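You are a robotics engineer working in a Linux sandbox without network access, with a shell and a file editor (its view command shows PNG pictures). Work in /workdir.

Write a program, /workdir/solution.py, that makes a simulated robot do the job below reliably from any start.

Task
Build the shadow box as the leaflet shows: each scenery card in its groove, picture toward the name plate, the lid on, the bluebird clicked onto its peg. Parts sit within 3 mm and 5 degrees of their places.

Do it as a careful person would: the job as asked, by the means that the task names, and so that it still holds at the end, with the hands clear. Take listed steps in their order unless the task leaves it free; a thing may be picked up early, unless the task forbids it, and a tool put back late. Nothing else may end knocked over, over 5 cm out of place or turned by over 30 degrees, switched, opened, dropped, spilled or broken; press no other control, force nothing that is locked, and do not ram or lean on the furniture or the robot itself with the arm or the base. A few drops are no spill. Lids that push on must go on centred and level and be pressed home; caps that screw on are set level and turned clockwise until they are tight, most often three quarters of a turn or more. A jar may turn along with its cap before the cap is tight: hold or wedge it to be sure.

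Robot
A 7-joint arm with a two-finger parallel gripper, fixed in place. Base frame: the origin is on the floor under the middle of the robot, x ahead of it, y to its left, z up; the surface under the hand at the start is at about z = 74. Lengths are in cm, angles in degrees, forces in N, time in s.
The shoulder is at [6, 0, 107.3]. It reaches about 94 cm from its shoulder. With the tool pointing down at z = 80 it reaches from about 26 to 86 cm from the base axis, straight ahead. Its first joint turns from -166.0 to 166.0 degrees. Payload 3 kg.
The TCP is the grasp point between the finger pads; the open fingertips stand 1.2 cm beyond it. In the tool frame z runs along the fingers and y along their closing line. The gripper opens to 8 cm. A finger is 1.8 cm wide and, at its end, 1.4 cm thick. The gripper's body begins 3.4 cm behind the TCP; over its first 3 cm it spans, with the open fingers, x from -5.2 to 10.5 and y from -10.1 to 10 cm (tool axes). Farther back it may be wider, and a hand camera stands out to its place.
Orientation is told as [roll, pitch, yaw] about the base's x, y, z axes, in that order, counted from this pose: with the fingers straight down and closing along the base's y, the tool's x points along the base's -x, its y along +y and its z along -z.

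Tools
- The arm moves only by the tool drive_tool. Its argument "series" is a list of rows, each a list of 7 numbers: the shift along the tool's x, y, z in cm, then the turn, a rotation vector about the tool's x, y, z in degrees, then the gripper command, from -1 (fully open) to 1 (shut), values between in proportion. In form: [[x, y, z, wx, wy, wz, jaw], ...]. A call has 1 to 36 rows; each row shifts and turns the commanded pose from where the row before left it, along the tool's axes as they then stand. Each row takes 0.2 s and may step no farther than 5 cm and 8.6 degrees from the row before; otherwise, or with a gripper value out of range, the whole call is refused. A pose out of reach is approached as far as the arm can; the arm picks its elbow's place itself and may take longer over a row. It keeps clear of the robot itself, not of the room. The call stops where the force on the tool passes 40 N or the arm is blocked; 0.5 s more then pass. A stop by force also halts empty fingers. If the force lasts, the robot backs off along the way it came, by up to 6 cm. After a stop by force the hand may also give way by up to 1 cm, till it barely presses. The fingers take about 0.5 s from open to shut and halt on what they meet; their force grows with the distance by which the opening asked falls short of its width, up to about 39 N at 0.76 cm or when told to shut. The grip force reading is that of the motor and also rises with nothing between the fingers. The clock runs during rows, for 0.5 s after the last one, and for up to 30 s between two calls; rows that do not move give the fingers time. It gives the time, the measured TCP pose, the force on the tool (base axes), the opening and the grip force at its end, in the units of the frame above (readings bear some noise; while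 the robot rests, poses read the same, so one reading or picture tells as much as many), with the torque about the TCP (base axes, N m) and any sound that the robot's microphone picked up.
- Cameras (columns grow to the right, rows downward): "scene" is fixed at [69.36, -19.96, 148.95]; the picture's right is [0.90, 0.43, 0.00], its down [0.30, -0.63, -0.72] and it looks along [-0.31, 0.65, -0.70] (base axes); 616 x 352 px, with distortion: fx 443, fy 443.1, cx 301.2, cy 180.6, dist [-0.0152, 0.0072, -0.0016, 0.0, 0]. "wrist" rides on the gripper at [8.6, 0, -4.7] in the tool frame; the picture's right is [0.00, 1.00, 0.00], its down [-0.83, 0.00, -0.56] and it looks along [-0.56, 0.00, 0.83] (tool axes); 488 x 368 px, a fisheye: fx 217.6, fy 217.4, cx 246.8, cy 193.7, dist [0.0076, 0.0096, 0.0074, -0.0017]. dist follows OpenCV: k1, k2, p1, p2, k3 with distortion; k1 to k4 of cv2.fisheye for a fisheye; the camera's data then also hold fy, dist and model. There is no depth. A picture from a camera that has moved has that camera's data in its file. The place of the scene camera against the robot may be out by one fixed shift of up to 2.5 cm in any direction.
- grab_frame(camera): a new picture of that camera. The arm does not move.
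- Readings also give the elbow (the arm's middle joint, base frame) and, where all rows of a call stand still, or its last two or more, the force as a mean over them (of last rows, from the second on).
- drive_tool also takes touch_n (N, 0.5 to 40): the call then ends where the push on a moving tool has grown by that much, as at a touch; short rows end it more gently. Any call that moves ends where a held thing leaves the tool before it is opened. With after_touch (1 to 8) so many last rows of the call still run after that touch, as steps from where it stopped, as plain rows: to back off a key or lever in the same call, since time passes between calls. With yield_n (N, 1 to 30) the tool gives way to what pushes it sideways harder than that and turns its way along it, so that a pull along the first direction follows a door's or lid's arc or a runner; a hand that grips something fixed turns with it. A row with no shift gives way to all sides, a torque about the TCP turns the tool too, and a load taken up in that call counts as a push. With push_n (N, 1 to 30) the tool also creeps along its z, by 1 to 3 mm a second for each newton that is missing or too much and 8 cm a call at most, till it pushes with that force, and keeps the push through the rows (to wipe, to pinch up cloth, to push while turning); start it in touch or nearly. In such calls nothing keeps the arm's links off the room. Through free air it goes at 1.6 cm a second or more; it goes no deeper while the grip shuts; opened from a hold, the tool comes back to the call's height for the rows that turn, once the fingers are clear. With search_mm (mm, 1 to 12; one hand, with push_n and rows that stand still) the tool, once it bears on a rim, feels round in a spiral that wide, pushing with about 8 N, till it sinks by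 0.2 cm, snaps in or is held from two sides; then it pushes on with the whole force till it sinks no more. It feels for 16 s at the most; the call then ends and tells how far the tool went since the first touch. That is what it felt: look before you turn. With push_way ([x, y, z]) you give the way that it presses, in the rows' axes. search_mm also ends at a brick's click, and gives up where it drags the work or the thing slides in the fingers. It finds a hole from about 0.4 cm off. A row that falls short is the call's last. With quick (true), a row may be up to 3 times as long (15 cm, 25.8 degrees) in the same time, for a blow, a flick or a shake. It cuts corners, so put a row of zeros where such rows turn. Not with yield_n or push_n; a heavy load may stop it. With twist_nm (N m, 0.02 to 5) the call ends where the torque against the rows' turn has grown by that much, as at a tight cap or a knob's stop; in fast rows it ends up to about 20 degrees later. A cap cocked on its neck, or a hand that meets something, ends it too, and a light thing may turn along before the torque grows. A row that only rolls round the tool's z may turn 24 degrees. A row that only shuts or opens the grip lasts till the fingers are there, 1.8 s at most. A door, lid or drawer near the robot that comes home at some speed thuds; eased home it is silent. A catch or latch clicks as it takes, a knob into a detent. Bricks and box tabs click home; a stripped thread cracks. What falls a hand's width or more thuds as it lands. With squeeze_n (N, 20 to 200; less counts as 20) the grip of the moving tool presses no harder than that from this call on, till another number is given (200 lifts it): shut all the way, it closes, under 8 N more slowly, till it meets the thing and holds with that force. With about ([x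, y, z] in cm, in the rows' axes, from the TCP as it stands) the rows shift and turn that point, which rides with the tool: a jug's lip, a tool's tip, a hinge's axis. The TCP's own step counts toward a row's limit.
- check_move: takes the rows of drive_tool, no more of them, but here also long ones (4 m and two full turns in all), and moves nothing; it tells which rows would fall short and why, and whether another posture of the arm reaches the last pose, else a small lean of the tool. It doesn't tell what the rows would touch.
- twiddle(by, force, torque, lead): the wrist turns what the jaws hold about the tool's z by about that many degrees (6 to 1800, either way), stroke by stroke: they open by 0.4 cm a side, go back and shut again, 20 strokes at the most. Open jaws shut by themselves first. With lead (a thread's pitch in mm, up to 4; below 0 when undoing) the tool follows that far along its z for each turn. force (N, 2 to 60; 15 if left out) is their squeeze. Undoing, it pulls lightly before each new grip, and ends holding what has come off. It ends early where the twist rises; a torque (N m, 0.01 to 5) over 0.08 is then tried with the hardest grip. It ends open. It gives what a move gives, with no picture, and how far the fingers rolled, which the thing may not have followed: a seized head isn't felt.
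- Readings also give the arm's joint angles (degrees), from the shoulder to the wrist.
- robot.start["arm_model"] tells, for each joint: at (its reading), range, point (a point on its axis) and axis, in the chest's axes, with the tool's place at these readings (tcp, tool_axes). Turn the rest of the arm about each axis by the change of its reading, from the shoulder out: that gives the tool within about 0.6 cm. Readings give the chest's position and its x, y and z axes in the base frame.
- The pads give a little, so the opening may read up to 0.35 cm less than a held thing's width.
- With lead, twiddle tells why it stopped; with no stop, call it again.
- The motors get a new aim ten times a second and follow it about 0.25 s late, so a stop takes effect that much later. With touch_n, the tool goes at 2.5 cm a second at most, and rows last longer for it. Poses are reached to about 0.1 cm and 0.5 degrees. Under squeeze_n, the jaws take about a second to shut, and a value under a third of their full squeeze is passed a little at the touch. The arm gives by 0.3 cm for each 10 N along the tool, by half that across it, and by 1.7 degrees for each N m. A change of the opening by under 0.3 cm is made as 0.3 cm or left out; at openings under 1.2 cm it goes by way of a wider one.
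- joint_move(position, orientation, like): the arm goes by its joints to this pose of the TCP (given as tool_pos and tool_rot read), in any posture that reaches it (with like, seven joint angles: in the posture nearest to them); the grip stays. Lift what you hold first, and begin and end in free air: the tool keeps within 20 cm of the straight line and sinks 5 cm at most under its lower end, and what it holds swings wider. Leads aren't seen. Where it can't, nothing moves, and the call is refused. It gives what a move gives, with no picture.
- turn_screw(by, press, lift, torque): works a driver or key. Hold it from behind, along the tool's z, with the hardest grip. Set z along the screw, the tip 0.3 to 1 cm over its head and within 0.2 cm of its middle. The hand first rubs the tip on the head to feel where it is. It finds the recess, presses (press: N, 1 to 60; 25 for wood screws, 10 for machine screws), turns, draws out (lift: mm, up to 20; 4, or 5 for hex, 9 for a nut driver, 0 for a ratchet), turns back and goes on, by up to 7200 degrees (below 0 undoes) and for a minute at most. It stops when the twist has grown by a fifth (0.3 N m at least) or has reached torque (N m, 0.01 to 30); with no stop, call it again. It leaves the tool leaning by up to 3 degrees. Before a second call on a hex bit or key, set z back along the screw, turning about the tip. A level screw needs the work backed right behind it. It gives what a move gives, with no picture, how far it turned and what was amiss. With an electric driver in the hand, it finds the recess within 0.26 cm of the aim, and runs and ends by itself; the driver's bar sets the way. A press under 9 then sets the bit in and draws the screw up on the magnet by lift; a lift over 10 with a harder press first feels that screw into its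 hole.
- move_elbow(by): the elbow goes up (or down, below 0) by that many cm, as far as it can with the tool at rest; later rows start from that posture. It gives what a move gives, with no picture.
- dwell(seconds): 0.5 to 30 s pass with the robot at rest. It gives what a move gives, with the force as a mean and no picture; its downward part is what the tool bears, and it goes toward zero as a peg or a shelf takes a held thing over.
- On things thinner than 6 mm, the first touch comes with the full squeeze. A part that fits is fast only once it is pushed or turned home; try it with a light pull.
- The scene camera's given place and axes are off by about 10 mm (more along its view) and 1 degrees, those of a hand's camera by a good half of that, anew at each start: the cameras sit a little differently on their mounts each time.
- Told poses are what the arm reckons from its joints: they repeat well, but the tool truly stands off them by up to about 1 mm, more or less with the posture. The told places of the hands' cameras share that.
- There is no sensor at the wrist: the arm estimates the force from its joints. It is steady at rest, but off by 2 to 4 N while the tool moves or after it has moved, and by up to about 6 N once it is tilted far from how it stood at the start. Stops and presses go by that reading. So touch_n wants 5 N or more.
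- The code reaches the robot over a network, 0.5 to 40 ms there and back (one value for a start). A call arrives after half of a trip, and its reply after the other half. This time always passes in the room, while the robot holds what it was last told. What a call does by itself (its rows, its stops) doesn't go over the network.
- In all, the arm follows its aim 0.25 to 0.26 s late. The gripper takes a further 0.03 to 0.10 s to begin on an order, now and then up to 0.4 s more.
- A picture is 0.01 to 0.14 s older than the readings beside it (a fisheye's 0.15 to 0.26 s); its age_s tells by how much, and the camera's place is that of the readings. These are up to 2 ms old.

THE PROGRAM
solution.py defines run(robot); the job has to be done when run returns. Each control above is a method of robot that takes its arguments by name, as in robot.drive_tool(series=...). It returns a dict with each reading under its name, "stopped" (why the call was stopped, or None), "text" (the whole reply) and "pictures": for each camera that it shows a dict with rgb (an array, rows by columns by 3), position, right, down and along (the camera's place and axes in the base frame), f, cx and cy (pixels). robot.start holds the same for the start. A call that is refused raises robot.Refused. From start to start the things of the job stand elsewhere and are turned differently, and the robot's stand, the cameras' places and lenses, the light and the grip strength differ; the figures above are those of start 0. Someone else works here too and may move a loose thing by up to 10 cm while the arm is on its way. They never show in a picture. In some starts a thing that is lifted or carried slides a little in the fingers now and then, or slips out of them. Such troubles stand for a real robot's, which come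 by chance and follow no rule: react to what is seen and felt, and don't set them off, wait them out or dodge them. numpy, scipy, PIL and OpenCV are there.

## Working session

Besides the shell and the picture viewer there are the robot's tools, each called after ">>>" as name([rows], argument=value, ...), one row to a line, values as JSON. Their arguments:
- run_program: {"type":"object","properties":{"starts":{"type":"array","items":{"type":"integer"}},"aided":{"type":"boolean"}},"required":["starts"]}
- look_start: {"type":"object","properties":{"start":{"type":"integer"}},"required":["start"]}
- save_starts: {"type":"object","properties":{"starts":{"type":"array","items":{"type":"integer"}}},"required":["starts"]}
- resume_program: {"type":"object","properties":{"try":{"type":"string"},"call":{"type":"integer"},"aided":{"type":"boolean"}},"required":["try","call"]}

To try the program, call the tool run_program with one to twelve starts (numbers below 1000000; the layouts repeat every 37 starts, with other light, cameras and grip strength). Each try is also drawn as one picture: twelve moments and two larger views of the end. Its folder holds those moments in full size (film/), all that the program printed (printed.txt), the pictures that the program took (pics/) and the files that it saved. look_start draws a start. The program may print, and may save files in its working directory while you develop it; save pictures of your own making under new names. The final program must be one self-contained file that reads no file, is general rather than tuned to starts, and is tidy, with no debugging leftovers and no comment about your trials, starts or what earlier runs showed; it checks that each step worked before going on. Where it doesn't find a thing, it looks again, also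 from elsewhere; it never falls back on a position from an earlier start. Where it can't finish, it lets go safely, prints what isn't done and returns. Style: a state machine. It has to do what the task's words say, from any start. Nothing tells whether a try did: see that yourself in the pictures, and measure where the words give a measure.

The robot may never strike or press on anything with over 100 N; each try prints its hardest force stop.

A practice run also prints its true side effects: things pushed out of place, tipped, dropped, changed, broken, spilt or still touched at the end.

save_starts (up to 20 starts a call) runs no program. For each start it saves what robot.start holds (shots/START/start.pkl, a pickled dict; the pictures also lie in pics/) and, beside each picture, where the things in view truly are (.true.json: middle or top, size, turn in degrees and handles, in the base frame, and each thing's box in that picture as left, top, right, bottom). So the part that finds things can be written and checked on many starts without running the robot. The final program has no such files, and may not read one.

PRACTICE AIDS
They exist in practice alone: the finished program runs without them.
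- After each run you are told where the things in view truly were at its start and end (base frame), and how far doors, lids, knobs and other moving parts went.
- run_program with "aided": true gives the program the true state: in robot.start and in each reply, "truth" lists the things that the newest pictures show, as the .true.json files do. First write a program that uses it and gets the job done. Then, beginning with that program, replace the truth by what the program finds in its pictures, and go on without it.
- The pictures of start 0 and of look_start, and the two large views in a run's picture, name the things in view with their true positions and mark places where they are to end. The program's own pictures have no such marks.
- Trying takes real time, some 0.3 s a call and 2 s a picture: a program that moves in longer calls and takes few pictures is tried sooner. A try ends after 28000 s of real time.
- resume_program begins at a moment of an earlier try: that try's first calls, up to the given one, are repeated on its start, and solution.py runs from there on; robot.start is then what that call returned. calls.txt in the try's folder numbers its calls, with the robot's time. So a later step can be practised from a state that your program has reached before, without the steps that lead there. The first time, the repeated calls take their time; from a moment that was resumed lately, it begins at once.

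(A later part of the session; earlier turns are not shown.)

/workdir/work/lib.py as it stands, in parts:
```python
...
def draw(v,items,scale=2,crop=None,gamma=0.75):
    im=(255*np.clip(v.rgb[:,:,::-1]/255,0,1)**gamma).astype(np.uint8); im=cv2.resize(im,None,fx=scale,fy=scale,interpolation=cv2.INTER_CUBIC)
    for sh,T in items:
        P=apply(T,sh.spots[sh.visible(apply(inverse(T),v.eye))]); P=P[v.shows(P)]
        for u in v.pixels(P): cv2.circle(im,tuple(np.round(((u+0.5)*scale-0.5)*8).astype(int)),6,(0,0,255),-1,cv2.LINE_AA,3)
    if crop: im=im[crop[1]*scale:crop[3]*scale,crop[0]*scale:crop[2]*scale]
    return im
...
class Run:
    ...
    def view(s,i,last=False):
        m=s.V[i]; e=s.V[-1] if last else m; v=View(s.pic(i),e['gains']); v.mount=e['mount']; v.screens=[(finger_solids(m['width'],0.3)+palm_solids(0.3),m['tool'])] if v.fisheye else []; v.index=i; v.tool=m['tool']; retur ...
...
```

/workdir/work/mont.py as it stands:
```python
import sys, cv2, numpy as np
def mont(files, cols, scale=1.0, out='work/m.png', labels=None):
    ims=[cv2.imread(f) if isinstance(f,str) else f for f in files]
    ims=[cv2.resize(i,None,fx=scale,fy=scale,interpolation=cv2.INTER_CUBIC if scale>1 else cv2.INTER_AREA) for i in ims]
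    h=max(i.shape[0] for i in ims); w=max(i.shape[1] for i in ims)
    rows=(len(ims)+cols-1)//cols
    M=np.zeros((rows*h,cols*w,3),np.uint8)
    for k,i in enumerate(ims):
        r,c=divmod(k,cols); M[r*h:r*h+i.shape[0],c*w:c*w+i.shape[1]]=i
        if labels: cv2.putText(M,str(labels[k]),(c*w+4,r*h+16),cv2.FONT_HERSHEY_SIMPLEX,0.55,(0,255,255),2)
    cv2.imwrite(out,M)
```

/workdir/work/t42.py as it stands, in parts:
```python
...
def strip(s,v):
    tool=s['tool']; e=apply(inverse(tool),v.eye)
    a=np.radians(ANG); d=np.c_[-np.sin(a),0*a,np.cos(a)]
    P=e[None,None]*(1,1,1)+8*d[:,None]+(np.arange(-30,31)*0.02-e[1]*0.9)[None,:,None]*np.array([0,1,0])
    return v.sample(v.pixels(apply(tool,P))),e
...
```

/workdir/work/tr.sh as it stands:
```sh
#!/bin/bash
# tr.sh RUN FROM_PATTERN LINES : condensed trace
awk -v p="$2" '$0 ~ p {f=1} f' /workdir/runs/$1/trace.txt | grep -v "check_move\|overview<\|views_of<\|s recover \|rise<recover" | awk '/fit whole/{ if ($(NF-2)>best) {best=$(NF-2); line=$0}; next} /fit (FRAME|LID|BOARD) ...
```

>>> run_program(starts=[2064,2065], aided=true)

```text
start 2064: the program ran to its end; ended at 705 s after 373 calls; force stops 0; side effects: none; picture: runs/052_start2064/film.png
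truly, at the start (base frame, cm): shadow box frame middle [52.6, 44.1, 80.7], turned 143.0 degrees; blue scenery card middle [38.8, 76.7, 79.9], turned -44.0 degrees; purple scenery card middle [40.4, 55.5, 79.9], turned -44.0 degrees; teal scenery card middle [29.0, 66.7, 79.9], turned -44.0 degrees; green scenery card middle [50.2, 65.5, 79.9], turned -44.0 degrees; brown scenery card middle [35.4, 50.4, 79.9], turned -44.0 degrees; yellow scenery card middle [33.9, 71.7, 79.9], turned -44.0 degrees; red scenery card middle [45.2, 60.4, 79.9], turned -44.0 degrees; shadow box lid middle [72.5, 31.8, 77.1], turned -44.0 degrees; wooden bluebird middle [68.1, 11.2, 75.5], turned -41.0 degrees
truly, at the end (base frame, cm): shadow box frame middle [52.5, 44.0, 80.7], turned 143.0 degrees; blue scenery card middle [47.7, 37.5, 81.5], turned 143.0 degrees; purple scenery card middle [49.1, 39.4, 81.5], turned 143.0 degrees; teal scenery card middle [50.5, 41.3, 81.5], turned 143.0 degrees; green scenery card middle [66.9, 23.1, 76.1], turned -43.0 degrees; brown scenery card middle [53.3, 45.3, 81.5], turned 143.0 degrees; yellow scenery card middle [54.8, 47.1, 81.5], turned 143.0 degrees; red scenery card middle [56.3, 49.0, 81.5], turned 143.0 degrees; shadow box lid middle [72.5, 31.8, 77.1], turned -44.0 degrees; wooden bluebird middle [68.0, 11.1, 75.5], turned -40.0 degrees; shadow box leaflet middle [66.0, 75.4, 87.3], turned -46.0 degrees; shadow box project board middle [56.1, 45.1, 75.2], turned -44.0 degrees
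Not done: green, lid, bird
SETBACKS [('slot_card', 'green', 'the card does not go into its groove'), ('regrip_card', 'green', 'the card does not stand on the mat'), ('regrip_card', 'green', 'the fingers did not get hold'), ('find_card', 'green', 'the card is not in sight'), ('find_card', 'green', 'the card is not in sight'), ('postpone_card', 'green', 'there is no way to take the card'), ('postpone_card', 'green', 'there is no way to take the card'), ('postpone_card', 'green', 'there is no way to take the card')] heard []
cpu 120 s, calls 373, views 104

start 2065: the program ran to its end; ended at 732 s after 476 calls; force stops 0; side effects: none; picture: runs/052_start2065/film.png
truly, at the start (base frame, cm): shadow box frame middle [45.3, 41.6, 80.7], turned -45.0 degrees; blue scenery card middle [28.0, 73.0, 79.9], turned -45.0 degrees; purple scenery card middle [29.4, 51.8, 79.9], turned -45.0 degrees; teal scenery card middle [18.1, 63.1, 79.9], turned -45.0 degrees; green scenery card middle [39.3, 61.7, 79.9], turned -45.0 degrees; brown scenery card middle [24.3, 46.7, 79.9], turned -45.0 degrees; yellow scenery card middle [23.1, 68.1, 79.9], turned -45.0 degrees; red scenery card middle [34.2, 56.6, 79.9], turned -45.0 degrees; shadow box lid middle [59.2, 28.1, 77.1], turned 130.0 degrees; wooden bluebird middle [44.0, 18.4, 75.4], turned 129.0 degrees; shadow box project board middle [44.9, 41.1, 75.2], turned -45.0 degrees
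truly, at the end (base frame, cm): shadow box frame middle [45.3, 41.6, 80.7], turned -46.0 degrees; blue scenery card middle [51.0, 47.3, 81.5], turned -46.0 degrees; purple scenery card middle [49.3, 45.6, 81.5], turned -46.0 degrees; teal scenery card middle [47.5, 43.9, 81.5], turned -46.0 degrees; green scenery card middle [45.9, 42.3, 81.5], turned -46.0 degrees; brown scenery card middle [44.1, 40.6, 81.5], turned -46.0 degrees; yellow scenery card middle [42.4, 39.0, 81.5], turned -46.0 degrees; red scenery card middle [40.7, 37.3, 81.5], turned -46.0 degrees; shadow box lid middle [46.0, 42.2, 88.0], turned 134.0 degrees; wooden bluebird middle [55.5, 30.7, 76.7], turned -108.0 degrees; shadow box project board middle [44.9, 41.1, 75.2], turned -45.0 degrees
Not done: bird
SETBACKS [('peg_bird', 'bird', 'stopped in row 19: the held thing left the tool; the commanded pose is'), ('find_bird', 'bird', 'the bird is not in sight'), ('find_bird', 'bird', 'the bird is not in sight'), ('find_bird', 'bird', 'the bird is not in sight'), ('find_bird', 'bird', 'the bird is not in sight'), ('find_bird', 'bird', 'the bird is not in sight'), ('find_bird', 'bird', 'the bird is not in sight'), ('find_bird', 'bird', 'the bird is not in sight')] heard [('peg_bird', 'thud')]
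cpu 47 s, calls 476, views 150
```

View /workdir/runs/052_start2064/film.png

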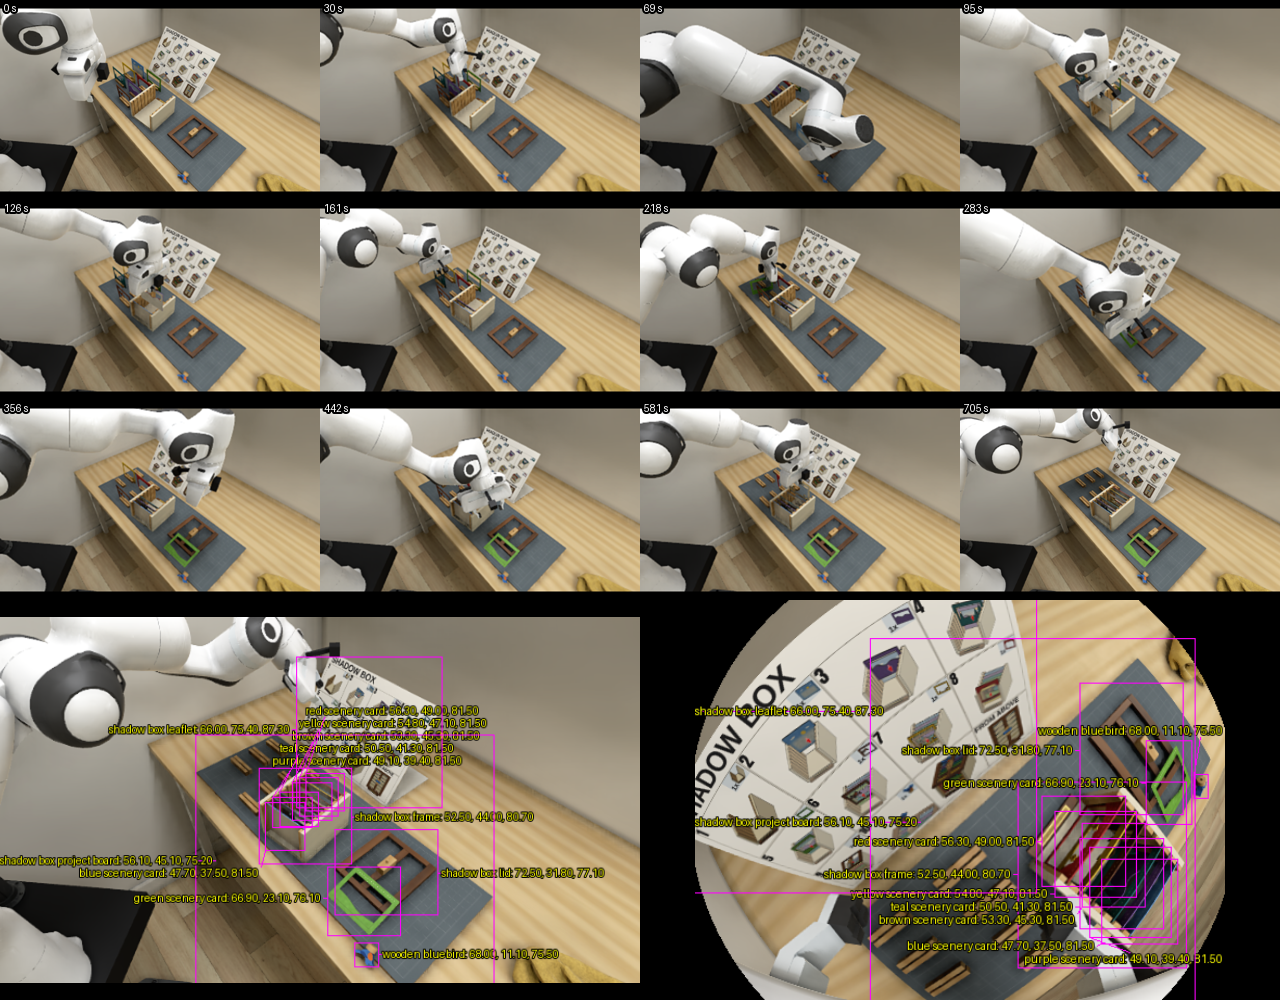

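```bash
cd /workdir; grep "^==" runs/052_start2064/trace.txt | sed -n 10,40p | tr '\n' ';'; work/tr.sh 052_start2064 "pick_card green" 60
```

```text
== [9] pick_card teal @74;== [10] slot_card teal @85;== [11] check_card teal @95;== [12] pick_card green @97;== [13] slot_card green @108;== [14] regrip_card green @108;== [15] slot_card green @116;== [16] recover green @127;== [17] slot_card green @135;== [18] regrip_card green @137;== [19] recover green @141;== [20] slot_card green @149;== [21] regrip_card green @151;== [22] recover green @159;== [23] find_card green @168;== [24] recover green @192;== [25] find_card green @201;== [26] recover green @225;== [27] find_card green @234;== [28] lift_card green @258;== [29] pinch_card green @258;== [30] postpone_card green @258;== [31] pick_card brown @258;== [32] slot_card brown @269;== [33] check_card brown @278;== [34] pick_card yellow @280;== [35] slot_card yellow @292;== [36] check_card yellow @302;== [37] pick_card red @304;== [38] slot_card red @315;== [39] check_card red @324;== [12] pick_card green @97
#99 195s pick_card 26r  p[48.51, 58.14, 92.54] r[0.0, -12.3, 135.6] F[-0.8, 1.1, 0.7] w8.0 q7 -86.3  
#101 197s pick_card 4r  p[51.32, 60.84, 91.52] r[-0.1, -11.6, 135.6] F[-0.6, 0.6, 0.4] w8.0 q7 -85.5  
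  fit green v[26, 27] pick_card at [49.6  66.1  74.91] yaw -44.04 lean 4.89 moved [-0.83  0.    0.06 -0.89  0.    0.43] score 0.42 n 423
  fit green v[26, 27] pick_card at [50.02 65.63 74.82] yaw -44.63 lean 0.58 moved [-0.2  -0.03 -0.03  1.42  0.   -0.17] score 0.70 n 424
  fit green v[26, 27] pick_card at [50.02 65.63 74.82] yaw -44.63 lean 0.56 moved [-0.2  -0.03 -0.03 -0.56  0.   -0.17] score 0.70 n 424
  fit green v[26, 27] pick_card at [50.01 65.65 74.81] yaw -44.64 lean 0.54 moved [-0.22 -0.03 -0.04 -2.54  0.   -0.17] score 0.70 n 424
  fit green v[26, 27] pick_card at [50.55 65.17 74.84] yaw -45.04 lean 5.20 moved [ 0.5   0.02 -0.01  1.2  -0.   -0.58] score 0.36 n 424
#103 199s take<pick_card 6r  p[52.92, 62.82, 87.47] r[-0.1, -12.3, 135.5] F[-1.2, 1.1, 0.1] w2.38 q7 -85.9  
#104 200s feel<take<pick_card 6r {t: 8.0} p[52.88, 62.81, 84.5] r[-0.1, -12.3, 135.6] F[-0.2, 2.0, -0.1] w2.38 q7 -86.2  
#105 203s grip<take<pick_card 7r {sq: 20} p[52.88, 62.81, 84.52] r[-0.1, -12.3, 135.5] F[-0.3, 1.9, -0.1] w0.74 q7 -86.2  
#106 205s grip<shut_on<take 7r {sq: 20} p[52.88, 62.81, 84.52] r[-0.1, -12.3, 135.5] F[-0.3, 1.8, 0.0] w0.14 q7 -86.2  
#107 207s grip<shut_on<take 5r {sq: 200} p[52.88, 62.82, 84.52] r[-0.1, -12.3, 135.6] F[-0.2, 1.8, 0.0] w0.13 q7 -86.2  
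#108 209s pick_card 7r  p[52.88, 62.82, 86.8] r[-0.1, -12.3, 135.5] F[-1.3, 1.8, -1.2] w0.13 q7 -85.8  
== [13] slot_card green @108
== [14] regrip_card green @108
#110 214s regrip_card 19r  p[35.42, 61.65, 88.58] r[0.2, -12.3, -149.8] F[-1.2, 2.1, 1.4] w0.13 q7 -140.5  
#111 218s feel<regrip_card 19r {t: 8.0} p[35.41, 61.73, 84.54] r[0.2, -12.4, -149.8] F[0.0, -0.5, 1.7] w0.13 q7 -140.2 TOUCH@17
#112 219s feel<regrip_card 5r {t: 8.0} p[35.41, 61.71, 84.53] r[0.2, -12.3, -149.8] F[-0.9, 0.2, 0.6] w0.13 q7 -140.1 TOUCH@3
#113 221s grip<let_go<regrip_card 5r {sq: 200} p[35.41, 61.64, 84.53] r[0.2, -12.3, -149.8] F[-0.6, 1.1, 0.3] w1.24 q7 -140.1  
#114 222s regrip_card 6r  p[31.94, 59.62, 84.15] r[0.0, -0.2, -149.4] F[-1.7, 0.4, 0.1] w1.24 q7 -131.7  
#115 224s grip<shut_on<regrip_card 7r {sq: 20} p[31.94, 59.62, 84.14] r[0.0, -0.2, -149.4] F[-1.7, 0.5, 0.0] w0.2 q7 -131.7  
#116 226s grip<shut_on<regrip_card 5r {sq: 200} p[31.94, 59.62, 84.14] r[0.0, -0.2, -149.4] F[-1.8, 0.3, -0.2] w0.2 q7 -131.7  
== [15] slot_card green @116
#117 234s slot_card 36r  p[55.09, 40.87, 98.87] r[0.4, 0.0, -37.2] F[-1.5, 0.5, -0.2] w0.11 q7 74.1  
#118 235s slot_card 2r  p[55.09, 40.86, 98.84] r[0.4, -0.1, -37.5] F[-1.5, 0.2, 0.4] w0.11 q7 74.5  
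  fit FRAME v[28] fit_frame<track_frame<slot_card at [51.93 43.39 74.88] yaw 142.88 lean 0.02 moved [ 0.    0.   -0.    0.01  0.01  0.  ] score 0.74 n 1312
  fit held v[28] fit_line<fit_held_card<fit_held_card at [55.07 40.97 89.55] yaw 142.48 lean 0.51 moved [ 0.   -0.03 -0.   -0.14  0.   -0.02] score 0.54 n 240
  fit held v[28] fit_line<fit_held_card<fit_held_card at [54.98 41.02 88.66] yaw 142.29 lean 0.42 moved [ 0.    0.01 -0.    0.09  0.   -0.19] score 0.50 n 241
   HELD [ 0.1  -0.02 -0.88 -0.05 -0.02 -0.21] 0.5
#120 236s slot_card 5r  p[51.16, 43.99, 98.21] r[0.0, -8.1, -37.2] F[0.0, 0.4, 1.1] w0.11 q7 86.2  
  fit FRAME v[29] fit_frame<track_frame<slot_card at [51.96 43.37 74.92] yaw 142.91 lean 0.02 moved [-0.    0.01  0.01  0.01  0.    0.03] score 0.84 n 1072
#122 239s feel<slot_card 11r {t: 10} p[51.14, 44.08, 96.07] r[0.1, -8.3, -37.2] F[-2.3, 1.6, 4.9] w0.11 q7 86.8  
#123 242s feel<slot_card 10r {t: 10} p[51.37, 43.95, 95.61] r[0.1, -3.7, -37.1] F[-2.4, 0.8, 2.9] w0.11 q7 81.3 TOUCH@9
#124 243s feel<slot_card 5r {t: 10} p[51.84, 43.61, 94.92] r[0.3, -0.8, -36.9] F[-4.0, 2.0, 7.5] w0.1 q7 77.9  
#125 244s feel<slot_card 19r {t: 10} p[51.83, 43.71, 94.94] r[0.6, -0.7, -37.0] F[-4.1, 2.6, 3.6] w0.1 q7 77.9 TOUCH@4
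#126 246s feel<slot_card 19r {t: 10} p[51.83, 43.75, 94.7] r[0.6, -1.0, -36.9] F[-3.0, 2.0, 4.6] w0.11 q7 78.1 TOUCH@3
#127 247s rise<slot_card 6r  p[51.96, 43.59, 97.71] r[0.6, -1.0, -36.9] F[-1.0, 0.9, -1.5] w0.11 q7 78.3  
!! SETBACK slot_card green the card does not go into its groove
green: the card does not go into its groove
== [16] recover green @127
  fit BOARD v[30, 31, 32] fitted<track_board<recover at [56.02 45.11 74.82] yaw -44.48 lean 0.01 moved [-0.04  0.03 -0.03 -0.   -0.01 -0.02] score 0.92 n 1446
== [17] slot_card green @135
#136 268s slot_card 20r  p[55.24, 40.92, 98.86] r[0.2, -0.1, -36.9] F[-0.8, 0.5, 0.6] w0.11 q7 73.0  
  fit FRAME v[33] fit_frame<track_frame<slot_card at [51.98 43.39 74.89] yaw 142.93 lean 0.01 moved [-0.    0.   -0.    0.01  0.    0.02] score 0.74 n 1301
  fit held v[33] fit_line<fit_held_card<fit_held_card at [50.05 44.82 91.91] yaw 143.47 lean 40.01 moved [ 0.    0.   -0.    0.36 -0.    0.14] score 0.36 n 203
  fit held v[33] fit_line<fit_held_card<fit_held_card at [52.12 43.23 91.21] yaw 143.25 lean 25.84 moved [-0.    0.05 -0.    0.24 -0.   -0.2 ] score 0.39 n 228
   HELD [-2.45  0.04  1.14  0.56 14.18 -0.04] 0.39
  fit held v[33] fit_line<fit_held_card<fit_held_card at [51.18 43.95 90.9 ] yaw 143.40 lean 30.01 moved [-0.    0.03 -0.    0.33  0.    0.15] score 0.35 n 238
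  fit held v[33] fit_line<fit_held_card<fit_held_card at [52.27 43.08 90.72] yaw 143.48 lean 22.57 moved [-0.    0.05 -0.    0.3   0.    0.07] score 0.35 n 240
   HELD [-1.3   0.07  0.54  0.62  7.45  0.22] 0.35
  fit held v[33] fit_line<fit_held_card<fit_held_card at [52.43 42.97 90.17] yaw 143.28 lean 20.02 moved [ 0.    0.06  0.    0.67 -0.    0.09] score 0.37 n 233
  fit held v[33] fit_line<fit_held_card<fit_held_card at [52.63 42.79 90.17] yaw 143.51 lean 18.53 moved [0.   0.02 0.   0.22 0.   0.2 ] score 0.37 n 235
   HELD [-0.26  0.08  0.1   0.89  1.49  0.3 ] 0.37
  fit held v[33] fit_line<fit_held_card<fit_held_card at [53.79 41.99 89.72] yaw 143.12 lean 10.01 moved [-0.    0.03  0.    0.27  0.   -0.03] score 0.41 n 239
  fit held v[33] fit_line<fit_held_card<fit_held_card at [54.23 41.69 89.82] yaw 142.97 lean 7.15 moved [-0.   -0.02  0.   -0.23 -0.   -0.15] score 0.39 n 239
   HELD [-0.5   0.    0.19  0.03  2.87 -0.17] 0.39
  fit held v[33] fit_line<fit_held_card<fit_held_card at [55.22 41.   89.57] yaw 142.47 lean 0.36 moved [-0.   -0.04  0.   -0.17 -0.   -0.65] score 0.40 n 241
  fit held v[33] fit_line<fit_held_card<fit_held_card at [55.22 41.   89.57] yaw 142.37 lean 0.37 moved [ 0.   -0.    0.   -0.02  0.   -0.1 ] score 0.40 n 241
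   HELD [-0.   -0.04  0.   -0.18  0.   -0.75] 0.4
```

```bash
cd /workdir; work/tr.sh 052_start2064 "== .17. slot_card" 70 | tail -52 | cut -c1-170; sed -n 200,343p src/80_job.py
```

```text
  fit held v[33] fit_line<fit_held_card<fit_held_card at [56.6  39.94 89.72] yaw 142.95 lean 9.99 moved [-0.   -0.01  0.    0.   -0.   -0.14] score 0.41 n 227
  fit held v[33] fit_line<fit_held_card<fit_held_card at [56.6  39.93 89.72] yaw 142.95 lean 9.99 moved [-0.    0.    0.    0.02 -0.   -0.  ] score 0.44 n 227
   HELD [-0.   -0.01  0.    0.02 -0.   -0.14] 0.44
  fit held v[33] fit_line<fit_held_card<fit_held_card at [57.93 38.91 90.17] yaw 143.07 lean 19.99 moved [-0.    0.    0.   -0.35 -0.    0.02] score 0.45 n 202
  fit held v[33] fit_line<fit_held_card<fit_held_card at [57.93 38.91 90.17] yaw 143.09 lean 19.99 moved [-0.   -0.    0.   -0.01 -0.    0.02] score 0.45 n 202
   HELD [-0.    0.    0.   -0.36 -0.    0.04] 0.45
  fit held v[33] fit_line<fit_held_card<fit_held_card at [59.16 37.92 90.9 ] yaw 142.63 lean 29.98 moved [ 0.    0.06  0.    0.4   0.   -0.33] score 0.46 n 184
  fit held v[33] fit_line<fit_held_card<fit_held_card at [59.16 37.92 90.9 ] yaw 142.59 lean 29.98 moved [ 0.    0.   -0.    0.09 -0.   -0.03] score 0.50 n 184
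   HELD [ 0.    0.06  0.    0.49 -0.   -0.36] 0.5
  fit held v[33] fit_line<fit_held_card<fit_held_card at [60.28 37.03 91.9 ] yaw 142.42 lean 39.98 moved [ 0.    0.1   0.    0.67  0.   -0.41] score 0.50 n 168
  fit held v[33] fit_line<fit_held_card<fit_held_card at [59.94 37.3  91.58] yaw 142.25 lean 36.92 moved [ 0.   -0.01  0.    0.02  0.   -0.13] score 0.49 n 173
   HELD [ 0.54  0.08  0.03  0.68 -3.06 -0.56] 0.49
== [18] regrip_card green @137
#139 277s regrip_card 32r  p[59.86, 23.04, 88.12] r[0.2, -0.2, 135.6] F[-0.6, 0.4, 0.5] w0.11 q7 -113.0  
#140 279s feel<regrip_card 19r {t: 8.0} p[59.88, 23.06, 86.88] r[0.3, -0.1, 135.6] F[-1.0, -0.1, 1.9] w0.11 q7 -112.9 TOUCH@7
#141 280s feel<regrip_card 15r {t: 8.0} p[59.85, 23.07, 86.88] r[0.2, -0.2, 135.6] F[-2.2, 0.1, 2.6] w0.11 q7 -112.9 TOUCH@3
!! SETBACK regrip_card green the card does not stand on the mat
green: the card does not stand on the mat
== [19] recover green @141
  fit BOARD v[34, 35, 36] fitted<track_board<recover at [55.99 45.12 74.87] yaw -44.45 lean 0.05 moved [-0.03 -0.02  0.05  0.05  0.01  0.03] score 0.91 n 1197
== [20] slot_card green @149
#150 302s slot_card 33r  p[55.2, 40.88, 98.94] r[0.1, -0.2, -36.9] F[-1.4, 1.7, 0.4] w0.11 q7 70.7  
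  fit FRAME v[37] fit_frame<track_frame<slot_card at [51.97 43.38 74.9 ] yaw 142.95 lean 0.02 moved [-0.    0.01 -0.    0.01  0.    0.  ] score 0.75 n 1308
  fit held v[37] fit_line<fit_held_card<fit_held_card at [50.   44.79 91.98] yaw 143.44 lean 39.93 moved [ 0.   -0.01 -0.    0.07  0.    0.21] score 0.35 n 203
  fit held v[37] fit_line<fit_held_card<fit_held_card at [52.07 43.21 91.29] yaw 143.18 lean 25.75 moved [ 0.    0.03  0.    0.46  0.   -0.19] score 0.42 n 228
   HELD [-2.45  0.02  1.14  0.47 14.18 -0.03] 0.42
  fit held v[37] fit_line<fit_held_card<fit_held_card at [51.13 43.92 90.98] yaw 143.10 lean 29.93 moved [-0.    0.   -0.    0.09  0.   -0.04] score 0.32 n 238
  fit held v[37] fit_line<fit_held_card<fit_held_card at [52.17 43.1  90.81] yaw 143.31 lean 22.82 moved [0.   0.03 0.   0.41 0.   0.19] score 0.35 n 240
   HELD [-1.24  0.04  0.51  0.52  7.11  0.12] 0.35
  fit held v[37] fit_line<fit_held_card<fit_held_card at [52.36 42.93 90.25] yaw 143.25 lean 19.93 moved [ 0.    0.06 -0.    0.51  0.    0.11] score 0.44 n 233
  fit held v[37] fit_line<fit_held_card<fit_held_card at [52.05 43.18 90.26] yaw 143.17 lean 22.11 moved [-0.   -0.01  0.   -0.12  0.   -0.07] score 0.38 n 281
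   HELD [ 0.38  0.05 -0.12  0.4  -2.18  0.03] 0.38
  fit held v[37] fit_line<fit_held_card<fit_held_card at [53.73 41.94 89.8 ] yaw 143.02 lean 9.93 moved [-0.    0.04  0.    0.35  0.   -0.1 ] score 0.40 n 239
  fit held v[37] fit_line<fit_held_card<fit_held_card at [54.14 41.61 89.9 ] yaw 143.08 lean 7.07 moved [ 0.    0.01 -0.    0.02  0.    0.05] score 0.36 n 239
   HELD [-0.5   0.05  0.19  0.37  2.87 -0.04] 0.36
  fit held v[37] fit_line<fit_held_card<fit_held_card at [55.16 40.96 89.65] yaw 142.50 lean 0.22 moved [-0.   -0.04  0.   -0.14  0.   -0.61] score 0.44 n 241
  fit held v[37] fit_line<fit_held_card<fit_held_card at [55.16 40.95 89.65] yaw 142.42 lean 0.14 moved [ 0.    0.01  0.    0.09  0.   -0.08] score 0.44 n 241
   HELD [-0.   -0.03  0.   -0.05 -0.   -0.69] 0.44
  fit held v[37] fit_line<fit_held_card<fit_held_card at [56.53 39.89 89.8 ] yaw 142.98 lean 10.07 moved [-0.   -0.01 -0.   -0.08 -0.   -0.11] score 0.41 n 227
  fit held v[37] fit_line<fit_held_card<fit_held_card at [56.53 39.89 89.8 ] yaw 142.98 lean 10.07 moved [ 0.   -0.   -0.   -0.01 -0.   -0.  ] score 0.40 n 227
   HELD [-0.   -0.01 -0.   -0.09 -0.   -0.11] 0.4
  fit held v[37] fit_line<fit_held_card<fit_held_card at [57.87 38.88 90.26] yaw 143.13 lean 20.08 moved [-0.   -0.    0.   -0.44 -0.    0.04] score 0.45 n 202
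  fit held v[37] fit_line<fit_held_card<fit_held_card at [57.88 38.88 90.26] yaw 143.14 lean 20.08 moved [ 0.   -0.    0.   -0.01 -0.    0.01] score 0.45 n 202
   HELD [-0.   -0.01  0.   -0.44 -0.    0.05] 0.45
  fit held v[37] fit_line<fit_held_card<fit_held_card at [59.09 37.87 91.  ] yaw 142.64 lean 30.07 moved [-0.    0.07 -0.    0.52 -0.   -0.37] score 0.54 n 184
  fit held v[37] fit_line<fit_held_card<fit_held_card at [59.09 37.87 91.  ] yaw 142.62 lean 30.07 moved [-0.    0.   -0.    0.03 -0.   -0.01] score 0.54 n 184
   HELD [-0.    0.07 -0.    0.55 -0.   -0.39] 0.54
  fit held v[37] fit_line<fit_held_card<fit_held_card at [60.21 36.99 92.  ] yaw 142.23 lean 40.07 moved [ 0.    0.1   0.    0.78  0.   -0.63] score 0.51 n 168
  fit held v[37] fit_line<fit_held_card<fit_held_card at [60.28 36.91 92.08] yaw 142.28 lean 40.83 moved [ 0.    0.03 -0.    0.94  0.    0.04] score 0.64 n 167
   HELD [-0.13  0.13 -0.    1.73  0.74 -0.59] 0.64
== [21] regrip_card green @151
#153 311s regrip_card 35r  p[60.32, 22.84, 88.34] r[2.4, 40.4, 137.2] F[-1.5, -0.3, 0.9] w0.11 q7 -61.5  
    def choose_stand_grip(self, card):
        """The plainest grip that is in reach: how the fingers tip the card, and the tool's pose on it."""
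        arm, bench, colour = self.arm, self.bench, self.part
        near, groove = np.sign(apply(inverse(card), arm.shoulder)), bench.groove(colour)
        spins = sorted((0, 180), key=lambda spin: max(abs(arm.roll(T @ plain_grip(spin))) for T in (card, groove)))
        for (tip, offset, lean), spin in product(STAND_GRIPS, spins):
            tipped, grip = turn(x=-near[1] * tip), plain_grip(spin)
            if lean:
                grip = CARD_TOP @ shift(x=near[0] * offset, z=-0.3) @ turn(y=near[0] * lean) @ turn(z=spin) @ FLIP
            tool = card @ tipped @ grip
            if (arm.reaches(tool, shift(z=14.5) @ tool) and bench.hand_room(2.4, tool, colour) > 0.55
                    and bench.can_go(tool, shift(z=14.5) @ tool, groove @ plain_grip(spin))):
                return tipped, grip
        raise Setback("the card is out of reach")

    def pick_card(self):
        arm, bench, colour = self.arm, self.bench, self.part
        bench.untwist()
        card = bench.board @ bench.waiting[colour]
        tipped, grip = self.choose_stand_grip(card)
        near = np.sign(apply(inverse(card), arm.shoulder)[1])
        arm.jaw = -1.0
        views = [bench.look_from(card @ shift(y=near * 6.5, z=8) @ grip)]
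        arm.move(card @ shift(y=near * 2.5, z=7) @ grip)
        views.append(bench.look())
        screens = bench.obstacles(colour, "stands")
        costs = dict(zip(bench.waiting, face_costs(card, bench.waiting, views, screens, STAND_LEANS)[0]))
        if min(costs.values()) < min(costs[colour] - 0.15, 0.35):
            bench.sort_cards(list(bench.waiting), list(bench.waiting.values()))
            raise Setback("another card is in this stand")
        seen = best_of(fit(CARD_SHAPES[colour], card @ turn(x=lean), views, (1, 0.1, 0.05, 3, 0.05, 1), (6, 4, 3, 2, 2),
                           screens) for lean in STAND_LEANS)
        if seen.score < 0.55:
            bench.fallen[colour] = bench.board @ bench.waiting.pop(colour)
            raise Setback("the card is not in its stand")
        front, back = face_costs(seen.pose, [colour], views, screens)[:, 0]
        if back < front - 0.2:
            bench.waiting[colour] = bench.waiting[colour] @ turn(z=180)
            raise Setback("the card faces the other way")
        card = upright(seen.pose @ shift(z=STAND_HEIGHT / 2)) @ shift(z=-STAND_HEIGHT / 2) @ tipped
        self.take([card_solid(colour)], card, card @ grip, 2.4, CARD_FACES)
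        bench.held = centred(bench.held)
        del bench.waiting[colour]
        arm.move(card @ shift(z=2.2) @ inverse(card) @ arm.tool, step=0.5)
        return self.slot_card

    def regrip_card(self):
        """Stands the card on the mat, loose between the fingers, and slides these along it to a better grip."""
        arm, bench, colour = self.arm, self.bench, self.part
        stance, grip = next_regrip(bench.held)
        ends = arm.tool[:3, 3], bench.frame[:3, 3]

        def bother(card):
            return sum(norm(apply(card, CARD_MIDDLE) - end) for end in ends) / 10 + abs(arm.roll(card @ grip)) / 60

        def suits(card, spare):
            tools = card @ inverse(bench.held), card @ grip
            return (beyond_mat(apply(card, corners_of(bench.load)), bench.board).max() < -1
                    and all(arm.stretch(T) < 71 - 2 * spare and abs(arm.roll(T)) < 170 - 14 * spare for T in tools)
                    and bench.room(bench.load, card) > spare
                    and all(bench.hand_room(NARROW, T) > 0.6 * spare for T in tools) and bench.can_go(*tools))

        cards = sorted((spot @ turn(z=yaw) @ stance for spot in bench.mat_spots(2.5) for yaw in range(0, 360, 15)),
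                       key=bother)
        card = next((card for spare in (2.5, 1.5, 0.9) for card in cards if suits(card, spare)), None)
        if card is None:
            raise Setback("there is no room to stand the card")
        bench.go(shift(z=4) @ card @ inverse(bench.held))
        touched = arm.feel(shift(z=-5.5) @ arm.tool, step=0.3)
        spot = upright(arm.tool @ bench.held @ inverse(stance))
        if not touched or spot[2, 3] - bench.board[2, 3] > 2.4:
            raise Setback("the card does not stand on the mat")
        spot[2, 3] = bench.board[2, 3]
        source = self.source
        self.let_go(NARROW)
        bench.fallen[colour] = card = spot @ stance
        deeper = min(apply(card, corners_of([card_solid(colour)]))[:, 2].max() - arm.tool[2, 3], 0)
        arm.move(shift(z=deeper) @ arm.tool, card @ grip, step=1)
        self.shut_on([card_solid(colour)], card, NARROW, CARD_FACES)
        bench.held, self.source = centred(bench.held), source
        del bench.fallen[colour]
        return self.slot_card

    def slot_card(self):
        """The card has little play between the walls, so it goes in aslant, one lower corner after the other."""
        arm, bench, colour = self.arm, self.bench, self.part
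        depth, near = FRAME_HEIGHT - FRAME_FLOOR, np.sign(apply(inverse(bench.frame), arm.shoulder)[0])
        corner = shift(x=near * CARD_WIDTH / 2)

        def tool_for(height, aside=0.0, slant=0.0):
            card = shift(near * aside, 0, height) @ corner @ turn(y=near * slant) @ inverse(corner)
            return bench.groove(colour) @ card @ inverse(bench.held)

        def height():
            return (arm.tool @ bench.held)[2, 3] - bench.groove(colour)[2, 3]

        if not is_plain(bench.held):
            return self.regrip_card
        view = bench.look_from(tool_for(depth + 3) @ shift(x=-4))
        bench.track_frame(view)
        view.screens = []
        seen = (fit_knocked_card if self.knocked else fit_held_card)(view, arm.tool @ bench.held, colour)
        if seen.score > 0.5:
            bench.held = inverse(arm.tool) @ seen.pose
        if self.jammed or not is_plain(bench.held):
            return self.regrip_card
        arm.move(tool_for(depth + 1.5, -0.3, 8), step=2)
        bench.track_frame(bench.look())
        tip, middle = (bench.held @ corner)[:3, 3], apply(bench.held, CARD_MIDDLE)
        end = max(CARD_HEIGHT - 0.6 - inverse(bench.held)[2, 3], 0.1)  # the fingers are wider further up
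        stuck = (arm.feel(*(arm.slid(tool_for(depth + z, -0.3, 8), tip) for z in (1.2, -0.9)), force=10, step=0.25)
                 or arm.feel(tool_for(depth - 0.9, 0.1, 8), tool_for(depth - 1.3, 0.2), force=10, step=0.25)
                 or arm.feel(*(arm.slid(tool_for(z), middle) for z in (depth - 1.8, end)), force=10))
        if stuck and height() > end + 2.3:
            self.jammed = True
            arm.rise(depth + 2 - height())
            raise Setback("the card does not go into its groove")
        self.let_go(NARROW)
        bench.fallen[colour] = bench.groove(colour)
        arm.rise(8)
        return self.check_card

    def check_card(self):
        """Looks from the name plate's side for the card's picture, down in its groove."""
        arm, bench, colour = self.arm, self.bench, self.part
        above, groove = arm.tool, bench.groove(colour)
        screens = [(FRAME.solids + bench.slotted(), bench.frame)]
        for forward in (6, 4, 8):
            arm.move(pose(-forward * bench.frame[:3, 1]) @ above)
            view = bench.look()
            front, back = face_costs(groove, [colour], [view])[:, 0]
            card = groove @ turn(z=180 * (back < front))
            seen = fit(CARD_SHAPES[colour], card, [view], (0.1, 0.05, 0.5, 0.3, 0.3, 0.3), (4, 3, 2), screens)
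            if seen.score > 0.5 and abs(difference(card, seen.pose)[2]) < 0.4:
                if front < back:
                    del bench.fallen[colour]
                    bench.placed.append(colour)
                    self.tried = []
                    return self.next_step
                if back < front - 0.3:
                    bench.fallen[colour] = card
                    return self.lift_card
        raise Setback("the card is not in its groove")
```

```bash
cd /workdir; sed -n '/^def fit_held_card/,/^def search_/p' src/50_match.py | head -90; python3 - <<'E'
import glob,re,collections
rows=collections.defaultdict(list)
for f in sorted(glob.glob('runs/0[3-5]*/trace.txt')):
    if int(f[5:8])<32: continue
    col=None;n=0
    L=open(f).read().split('\n')
    i=0
    for l in L:
        m=re.match(r'== \[\d+\] (\w+) (\w+)',l)
        if m:
            if col and len(cur)==1: rows[col].append(cur[0]+(f[5:-10],))
            col=m.group(2) if m.group(1)=='slot_card' else None; cur=[]
        elif col and l.strip().startswith('HELD'):
            v=[float(x) for x in re.findall(r'-?\d+\.\d*',l)]
            cur.append((v[-1],v[0],v[2],v[4]))
import numpy as np
for c,r in rows.items():
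    s=np.array([x[0] for x in r]); print(c,len(s),np.percentile(s,[0,5,25,50,100]).round(2),'<=.5:',(s<=.505).sum())
print([ (c,)+x for c,r in rows.items() for x in r if x[0]<=0.55])
E
```

```text
def fit_held_card(view, card, colour, leeway=(2, 1, 0.5)):
    """The pose of a card in the fingers, which shows edge-on: from that line, and from where the line ends.

    leeway holds how far it may have shifted, slid down and turned about the pads.
    """
    def fit_line(start):
        return fit(HELD_CARD_SHAPES[colour], start, [view], (0.01, 0.15, 0.01, 1, 0.01, 1), (4, 3, 2))

    def moved(x):
        return card @ shift(x[0], 0, CARD_HEIGHT + x[1]) @ turn(y=x[2]) @ shift(z=-CARD_HEIGHT)

    def misses(x):
        rows = [view.pixels(apply(moved(x), corner))[1] - view.pixels(apply(card, end))[1]
                for corner, end in zip(corners, ends) if end is not None]
        return [*rows, *x / leeway]

    card, slides = fit_line(card).pose, np.arange(-2.5, 2.51, 0.02)
    side = np.sign(apply(inverse(card), view.eye)[0])
    half = CARD_WIDTH / 2 - 0.08  # the very tip of the line is too faint to show
    corners = np.array([(side * half, 0, 0), (-side * half, 0, CARD_HEIGHT)])
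    ends = (line_end(view, card, colour, corners[0] + grid(slides, 0, 0), UP),
            line_end(view, card, colour, corners[1] + grid(0, 0, slides), np.array([side, 0, 0])))
    return fit_line(moved(least_squares(misses, np.zeros(3)).x))


def fit_knocked_card(view, card, colour):
    """The same for a card that may have turned far about the pads."""
    side = np.sign(apply(inverse(card), view.eye)[0])
    pixels = view.pixels(apply(card, grid(side * np.arange(2, 13, 0.25), 0, 0)))
    present = np.maximum(*(line_at(view, pixels, colour, breadth)[1] for breadth in (1, 2.5))) - 0.5

    def merit(seen):
        end = view.pixels(apply(seen.pose, card_solid(colour).corners))[:, 1].min()
        return seen.score + np.mean(present * np.sign(pixels[:, 1] - end))

    return max((fit_held_card(view, card @ CARD_TOP @ turn(y=angle) @ inverse(CARD_TOP), colour, (0.1, 1, 12))
                for angle in range(-40, 41, 10)), key=merit)


def card_evidence(view, colour, board, screens):
    """A picture of 1 where this card shows and -1 where it does not.

    A card's back is as pale as the frame, the leaflet and the room, so it counts for less in front of those.
    """
    bench = np.min([unlikeness(view.rgb, c) for c in (MAT, TABLE, WOOD, WALNUT)], axis=0)
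    front = np.min([unlikeness(view.rgb, np.multiply(CARD_COLOURS[colour], k)) for k in (1, 1.4)], axis=0)
    front, back = (np.clip(12 * (np.minimum(bench, most) - unlike), -1, 1)
                   for unlike, most in ((front, 0.45), (unlikeness(view.rgb, CARD_BACK_LIT), 0.2)))
    rows, columns = front.shape
    ground = view.on_level(grid(np.arange(0, columns, 3), np.arange(0, rows, 3), 0)[:, :2], board[2, 3])
    plain = view.shows(ground, screens) & np.all(np.abs(apply(inverse(board), ground)[:, :2]) < (50, 19), axis=1)
    plain = cv2.erode(np.uint8(plain).reshape(-1, len(front[0, ::3])), np.ones((3, 3)))
    plain = cv2.resize(plain, (columns, rows), interpolation=cv2.INTER_NEAREST)
    return np.float32(np.maximum(front, np.minimum(back, 0.2 + plain)))


def search_table_edge(views, board, screens):
blue 69 [0.64 0.7  0.77 0.81 0.99] <=.5: 0
purple 65 [0.65 0.69 0.77 0.81 0.99] <=.5: 0
teal 80 [0.45 0.48 0.74 0.81 0.99] <=.5: 9
green 61 [0.5  0.71 0.75 0.8  0.99] <=.5: 1
brown 62 [0.65 0.68 0.76 0.82 0.99] <=.5: 0
yellow 61 [0.66 0.69 0.75 0.81 0.99] <=.5: 0
red 60 [0.54 0.7  0.75 0.81 0.99] <=.5: 0
[('teal', 0.46, 0.72, 0.0, -4.09, '032_start7'), ('teal', 0.45, 0.0, 0.0, -0.0, '032_start7'), ('teal', 0.46, 0.0, 0.0, -0.0, '032_start7'), ('teal', 0.5, 0.0, 0.0, 0.0, '032_start7'), ('teal', 0.5, 0.0, -0.0, 0.0, '032_start7'), ('teal', 0.52, 0.0, 0.0, 0.0, '032_start7'), ('teal', 0.53, 0.0, -0.0, 0.0, '032_start7'), ('teal', 0.48, 0.0, 0.0, -0.0, '032_start9'), ('teal', 0.47, 0.0, 0.0, -0.0, '032_start9'), ('teal', 0.48, 0.0, 0.0, -0.0, '032_start9'), ('teal', 0.49, 0.0, 0.0, -0.0, '032_start9'), ('green', 0.5, 0.1, -0.88, -0.02, '052_start2064'), ('red', 0.54, 0.43, 0.26, 0.0, '038_start22')]
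```

```bash
cd /workdir; cat work/lib.py | head -70; ls runs/052_start2064/pics | head -5; sed -n '/^def fit(/,/^def best_of/p' src/*.py | head -80
```

```text
import os,sys,pickle,json,glob,time
sys.path.insert(0,'/workdir/work')
for _f in sorted(glob.glob('/workdir/src/*.py')): exec(compile(open(_f).read(),_f,'exec'))
from mont import mont
np.set_printoptions(suppress=True,linewidth=200,precision=2)
def draw(v,items,scale=2,crop=None,gamma=0.75):
    im=(255*np.clip(v.rgb[:,:,::-1]/255,0,1)**gamma).astype(np.uint8); im=cv2.resize(im,None,fx=scale,fy=scale,interpolation=cv2.INTER_CUBIC)
    for sh,T in items:
        P=apply(T,sh.spots[sh.visible(apply(inverse(T),v.eye))]); P=P[v.shows(P)]
        for u in v.pixels(P): cv2.circle(im,tuple(np.round(((u+0.5)*scale-0.5)*8).astype(int)),6,(0,0,255),-1,cv2.LINE_AA,3)
    if crop: im=im[crop[1]*scale:crop[3]*scale,crop[0]*scale:crop[2]*scale]
    return im
def start_truth(i):
    T={}
    for c in ('scene','wrist'):
        for t in json.load(open(f'/workdir/shots/{i%37}/pics/000_{c}.true.json'))['things']: T[t['name']]=t
    bl=T['blue scenery card']; T['B']=flat(*bl['centre'][:2],74.9,bl['yaw'])@shift(34.5,-10.5)
    return T
class Run:
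    def __init__(s,name):
        d=sorted(glob.glob(f'/workdir/runs/{name}')+glob.glob(f'/workdir/runs/{name}_*'))[0]; s.dir=d; s.L=pickle.load(open(d+'/log.pkl','rb')); s.V=s.L['views']; s.F=s.L['fits']; s.C=s.L['calls']
    def pic(s,i):
        p=dict(list(s.C[s.V[i]['call']][2]['pictures'].values())[0]); p['rgb']=cv2.imdecode(p['rgb'],1); return p
    def view(s,i,last=False):
        m=s.V[i]; e=s.V[-1] if last else m; v=View(s.pic(i),e['gains']); v.mount=e['mount']; v.screens=[(finger_solids(m['width'],0.3)+palm_solids(0.3),m['tool'])] if v.fisheye else []; v.index=i; v.tool=m['tool']; return v
    def truth(s,i):
        T={}
        for c in [(0,0,s.L['start'])]+s.C[:s.V[i]['call']+1]:
            for t in c[2].get('truth') or []: T[t['name']]=t
        return T
    def sheet(s,idx,cols=4,scale=0.8,out='/workdir/work/a.png',crop=None):
        mont([draw(s.view(i,True),[],1,crop) for i in idx],cols,scale,out,[f"{i} {s.V[i]['where'].split('<')[0]}" for i in idx])
def tool_of(r): return pose(r['tool_pos'],Rotation.from_euler('xyz',r['tool_rot'],degrees=True).as_matrix()@DOWN)
def cmd_errors(r,first=0,last=999):
    aim=tool_of(r.L['start'])
    for n,(name,k,out,w) in enumerate(r.C):
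        if name!='drive_tool': continue
        a0=aim
        for row in k['series']: aim=aim@nudge(np.array(row[:6]))
        T=tool_of(out)
        if out['stopped']: aim=T
        if first<=n<=last: print(n+1,w[:22].ljust(22),'move',difference(a0,aim).round(2),'err',difference(aim,T).round(2),np.array(out['joint angles']))
000_scene.json
000_scene.png
000_wrist.json
000_wrist.png
002_wrist.json
def fit(shape, start, views, leeway, reaches=(5, 3, 2, 2), screens=(), mount_leeway=None):
    """Moves the shape from its start until its edges lie on those of the pictures.

    leeway holds the spread expected along and about the shape's axes. With mount_leeway the
    camera's seat on the hand is solved for too, and left in the views. The score is the share
    of the expected edges that the pictures bear out.
    """
    spread = np.array([*leeway, *(mount_leeway or ())], float)
    x, mount = np.zeros(len(spread)), views[0].mount

    def placed(x):
        if mount_leeway:
            for view in views:
                view.mount = mount @ nudge(x[6:])
        return start @ nudge(x[:6])

    def misses(x):
        place = placed(x)
        return np.concatenate([np.sum((view.pixels(apply(place, e.spots)) - e.pixels) * e.normals, 1)
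                               for view, e in zip(views, edges)])

    for reach in reaches:
        place = placed(x)
        edges = [match_edges(view, shape, place, reach, screens) for view in views]
        weights, miss = np.concatenate([e.weights for e in edges]), misses(x)
        slopes = np.stack([(misses(x + 1e-3 * axis) - miss) / 1e-3 for axis in np.eye(len(x))], 1)
        step = np.zeros(len(x))
        for _ in range(8):
            w = weights / (1 + ((miss + slopes @ step) / max(0.4, reach / 4)) ** 2)
            step = -np.linalg.solve(slopes.T @ (slopes * w[:, None]) + np.diag(spread ** -2.0),
                                    slopes.T @ (w * miss) + x / spread ** 2)
        x = x + step
    expected = sum(e.expected for e in edges)
    score = np.sum(np.minimum(2 * weights, 1) * (np.abs(misses(x)) < 0.8)) / max(expected, 1)
    return Sighting(placed(x), float(score), expected)


class Plan:
    """A grid of points on a level plane, for looking at pictures as if from straight above."""

    def __init__(self, place, half_length, half_width, cell):
        self.place, self.cell = place, cell
        self.xs, self.ys = np.arange(-half_length, half_length, cell), np.arange(-half_width, half_width, cell)
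        x, y = np.meshgrid(self.xs, self.ys)
        self.points = apply(place, np.stack([x, y, 0 * x], -1))

    def picture(self, view, screens=()):
        return view.sample(view.pixels(self.points)), view.shows(self.points, screens)

    def pose_at(self, row, column, yaw):
        return self.place @ flat(self.xs[column], self.ys[row], 0, yaw)


def correlate(image, kernel):
    return cv2.filter2D(np.float32(image), -1, np.float32(kernel), borderType=cv2.BORDER_CONSTANT)


def peaks(scores, plan, yaws, count, apart):
    """The poses of the best scores (by yaw, row and column), each well apart from the others."""
    scores, out, cells = scores.copy(), [], int(apart / plan.cell)
    for _ in range(count):
        k, row, column = np.unravel_index(scores.argmax(), scores.shape)
        out.append(plan.pose_at(row, column, yaws[k]))
        near = np.abs(wrap(2 * (yaws - yaws[k]))) < 40
        scores[near, max(row - cells, 0):row + cells + 1, max(column - cells, 0):column + cells + 1] = -np.inf
    return out


def search_board(views):
    """Where a board-sized patch is much bluer than the table round it."""
    plan = Plan(shift(30, 0, TABLE_LEVEL + BOARD_THICKNESS), 110, 130, 1.5)
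    x, y = np.meshgrid(*[np.arange(-36, 37) * plan.cell] * 2)
    yaws = np.arange(0, 180, 3.0)
    scores = np.zeros((len(yaws), *plan.points.shape[:2]))
    for view in views:
        rgb, seen = plan.picture(view)
        blue = np.log((rgb[..., 2] + 12) / (rgb[..., 0] + 12))
        seen &= rgb.sum(-1) > 60
        for k, yaw in enumerate(np.radians(yaws)):
            outside = np.maximum(np.abs(x * np.cos(yaw) + y * np.sin(yaw)) - BOARD_LENGTH / 2,
```

```bash
cd /workdir; cat > work/t81.py <<'E'
from lib import *
r=Run('052_start2064')
ims=[]
for i in (24,28,33):
    v=r.view(i); print(i,r.V[i]['where'])
    f=[f for f in r.F if f.get('views')==[i] and 'held' in str(f.get('name'))]
    ims.append(draw(v,[],3,(170,60,330,300)))
print(r.F[0].keys())
cv2.imwrite('/workdir/work/a.png',np.hstack(ims))
E
cd work && python3 t81.py
```

```text
24 slot_card
28 slot_card
33 slot_card
dict_keys(['name', 'start', 'pose', 'score', 'count', 'views', 'mount', 'where'])
```

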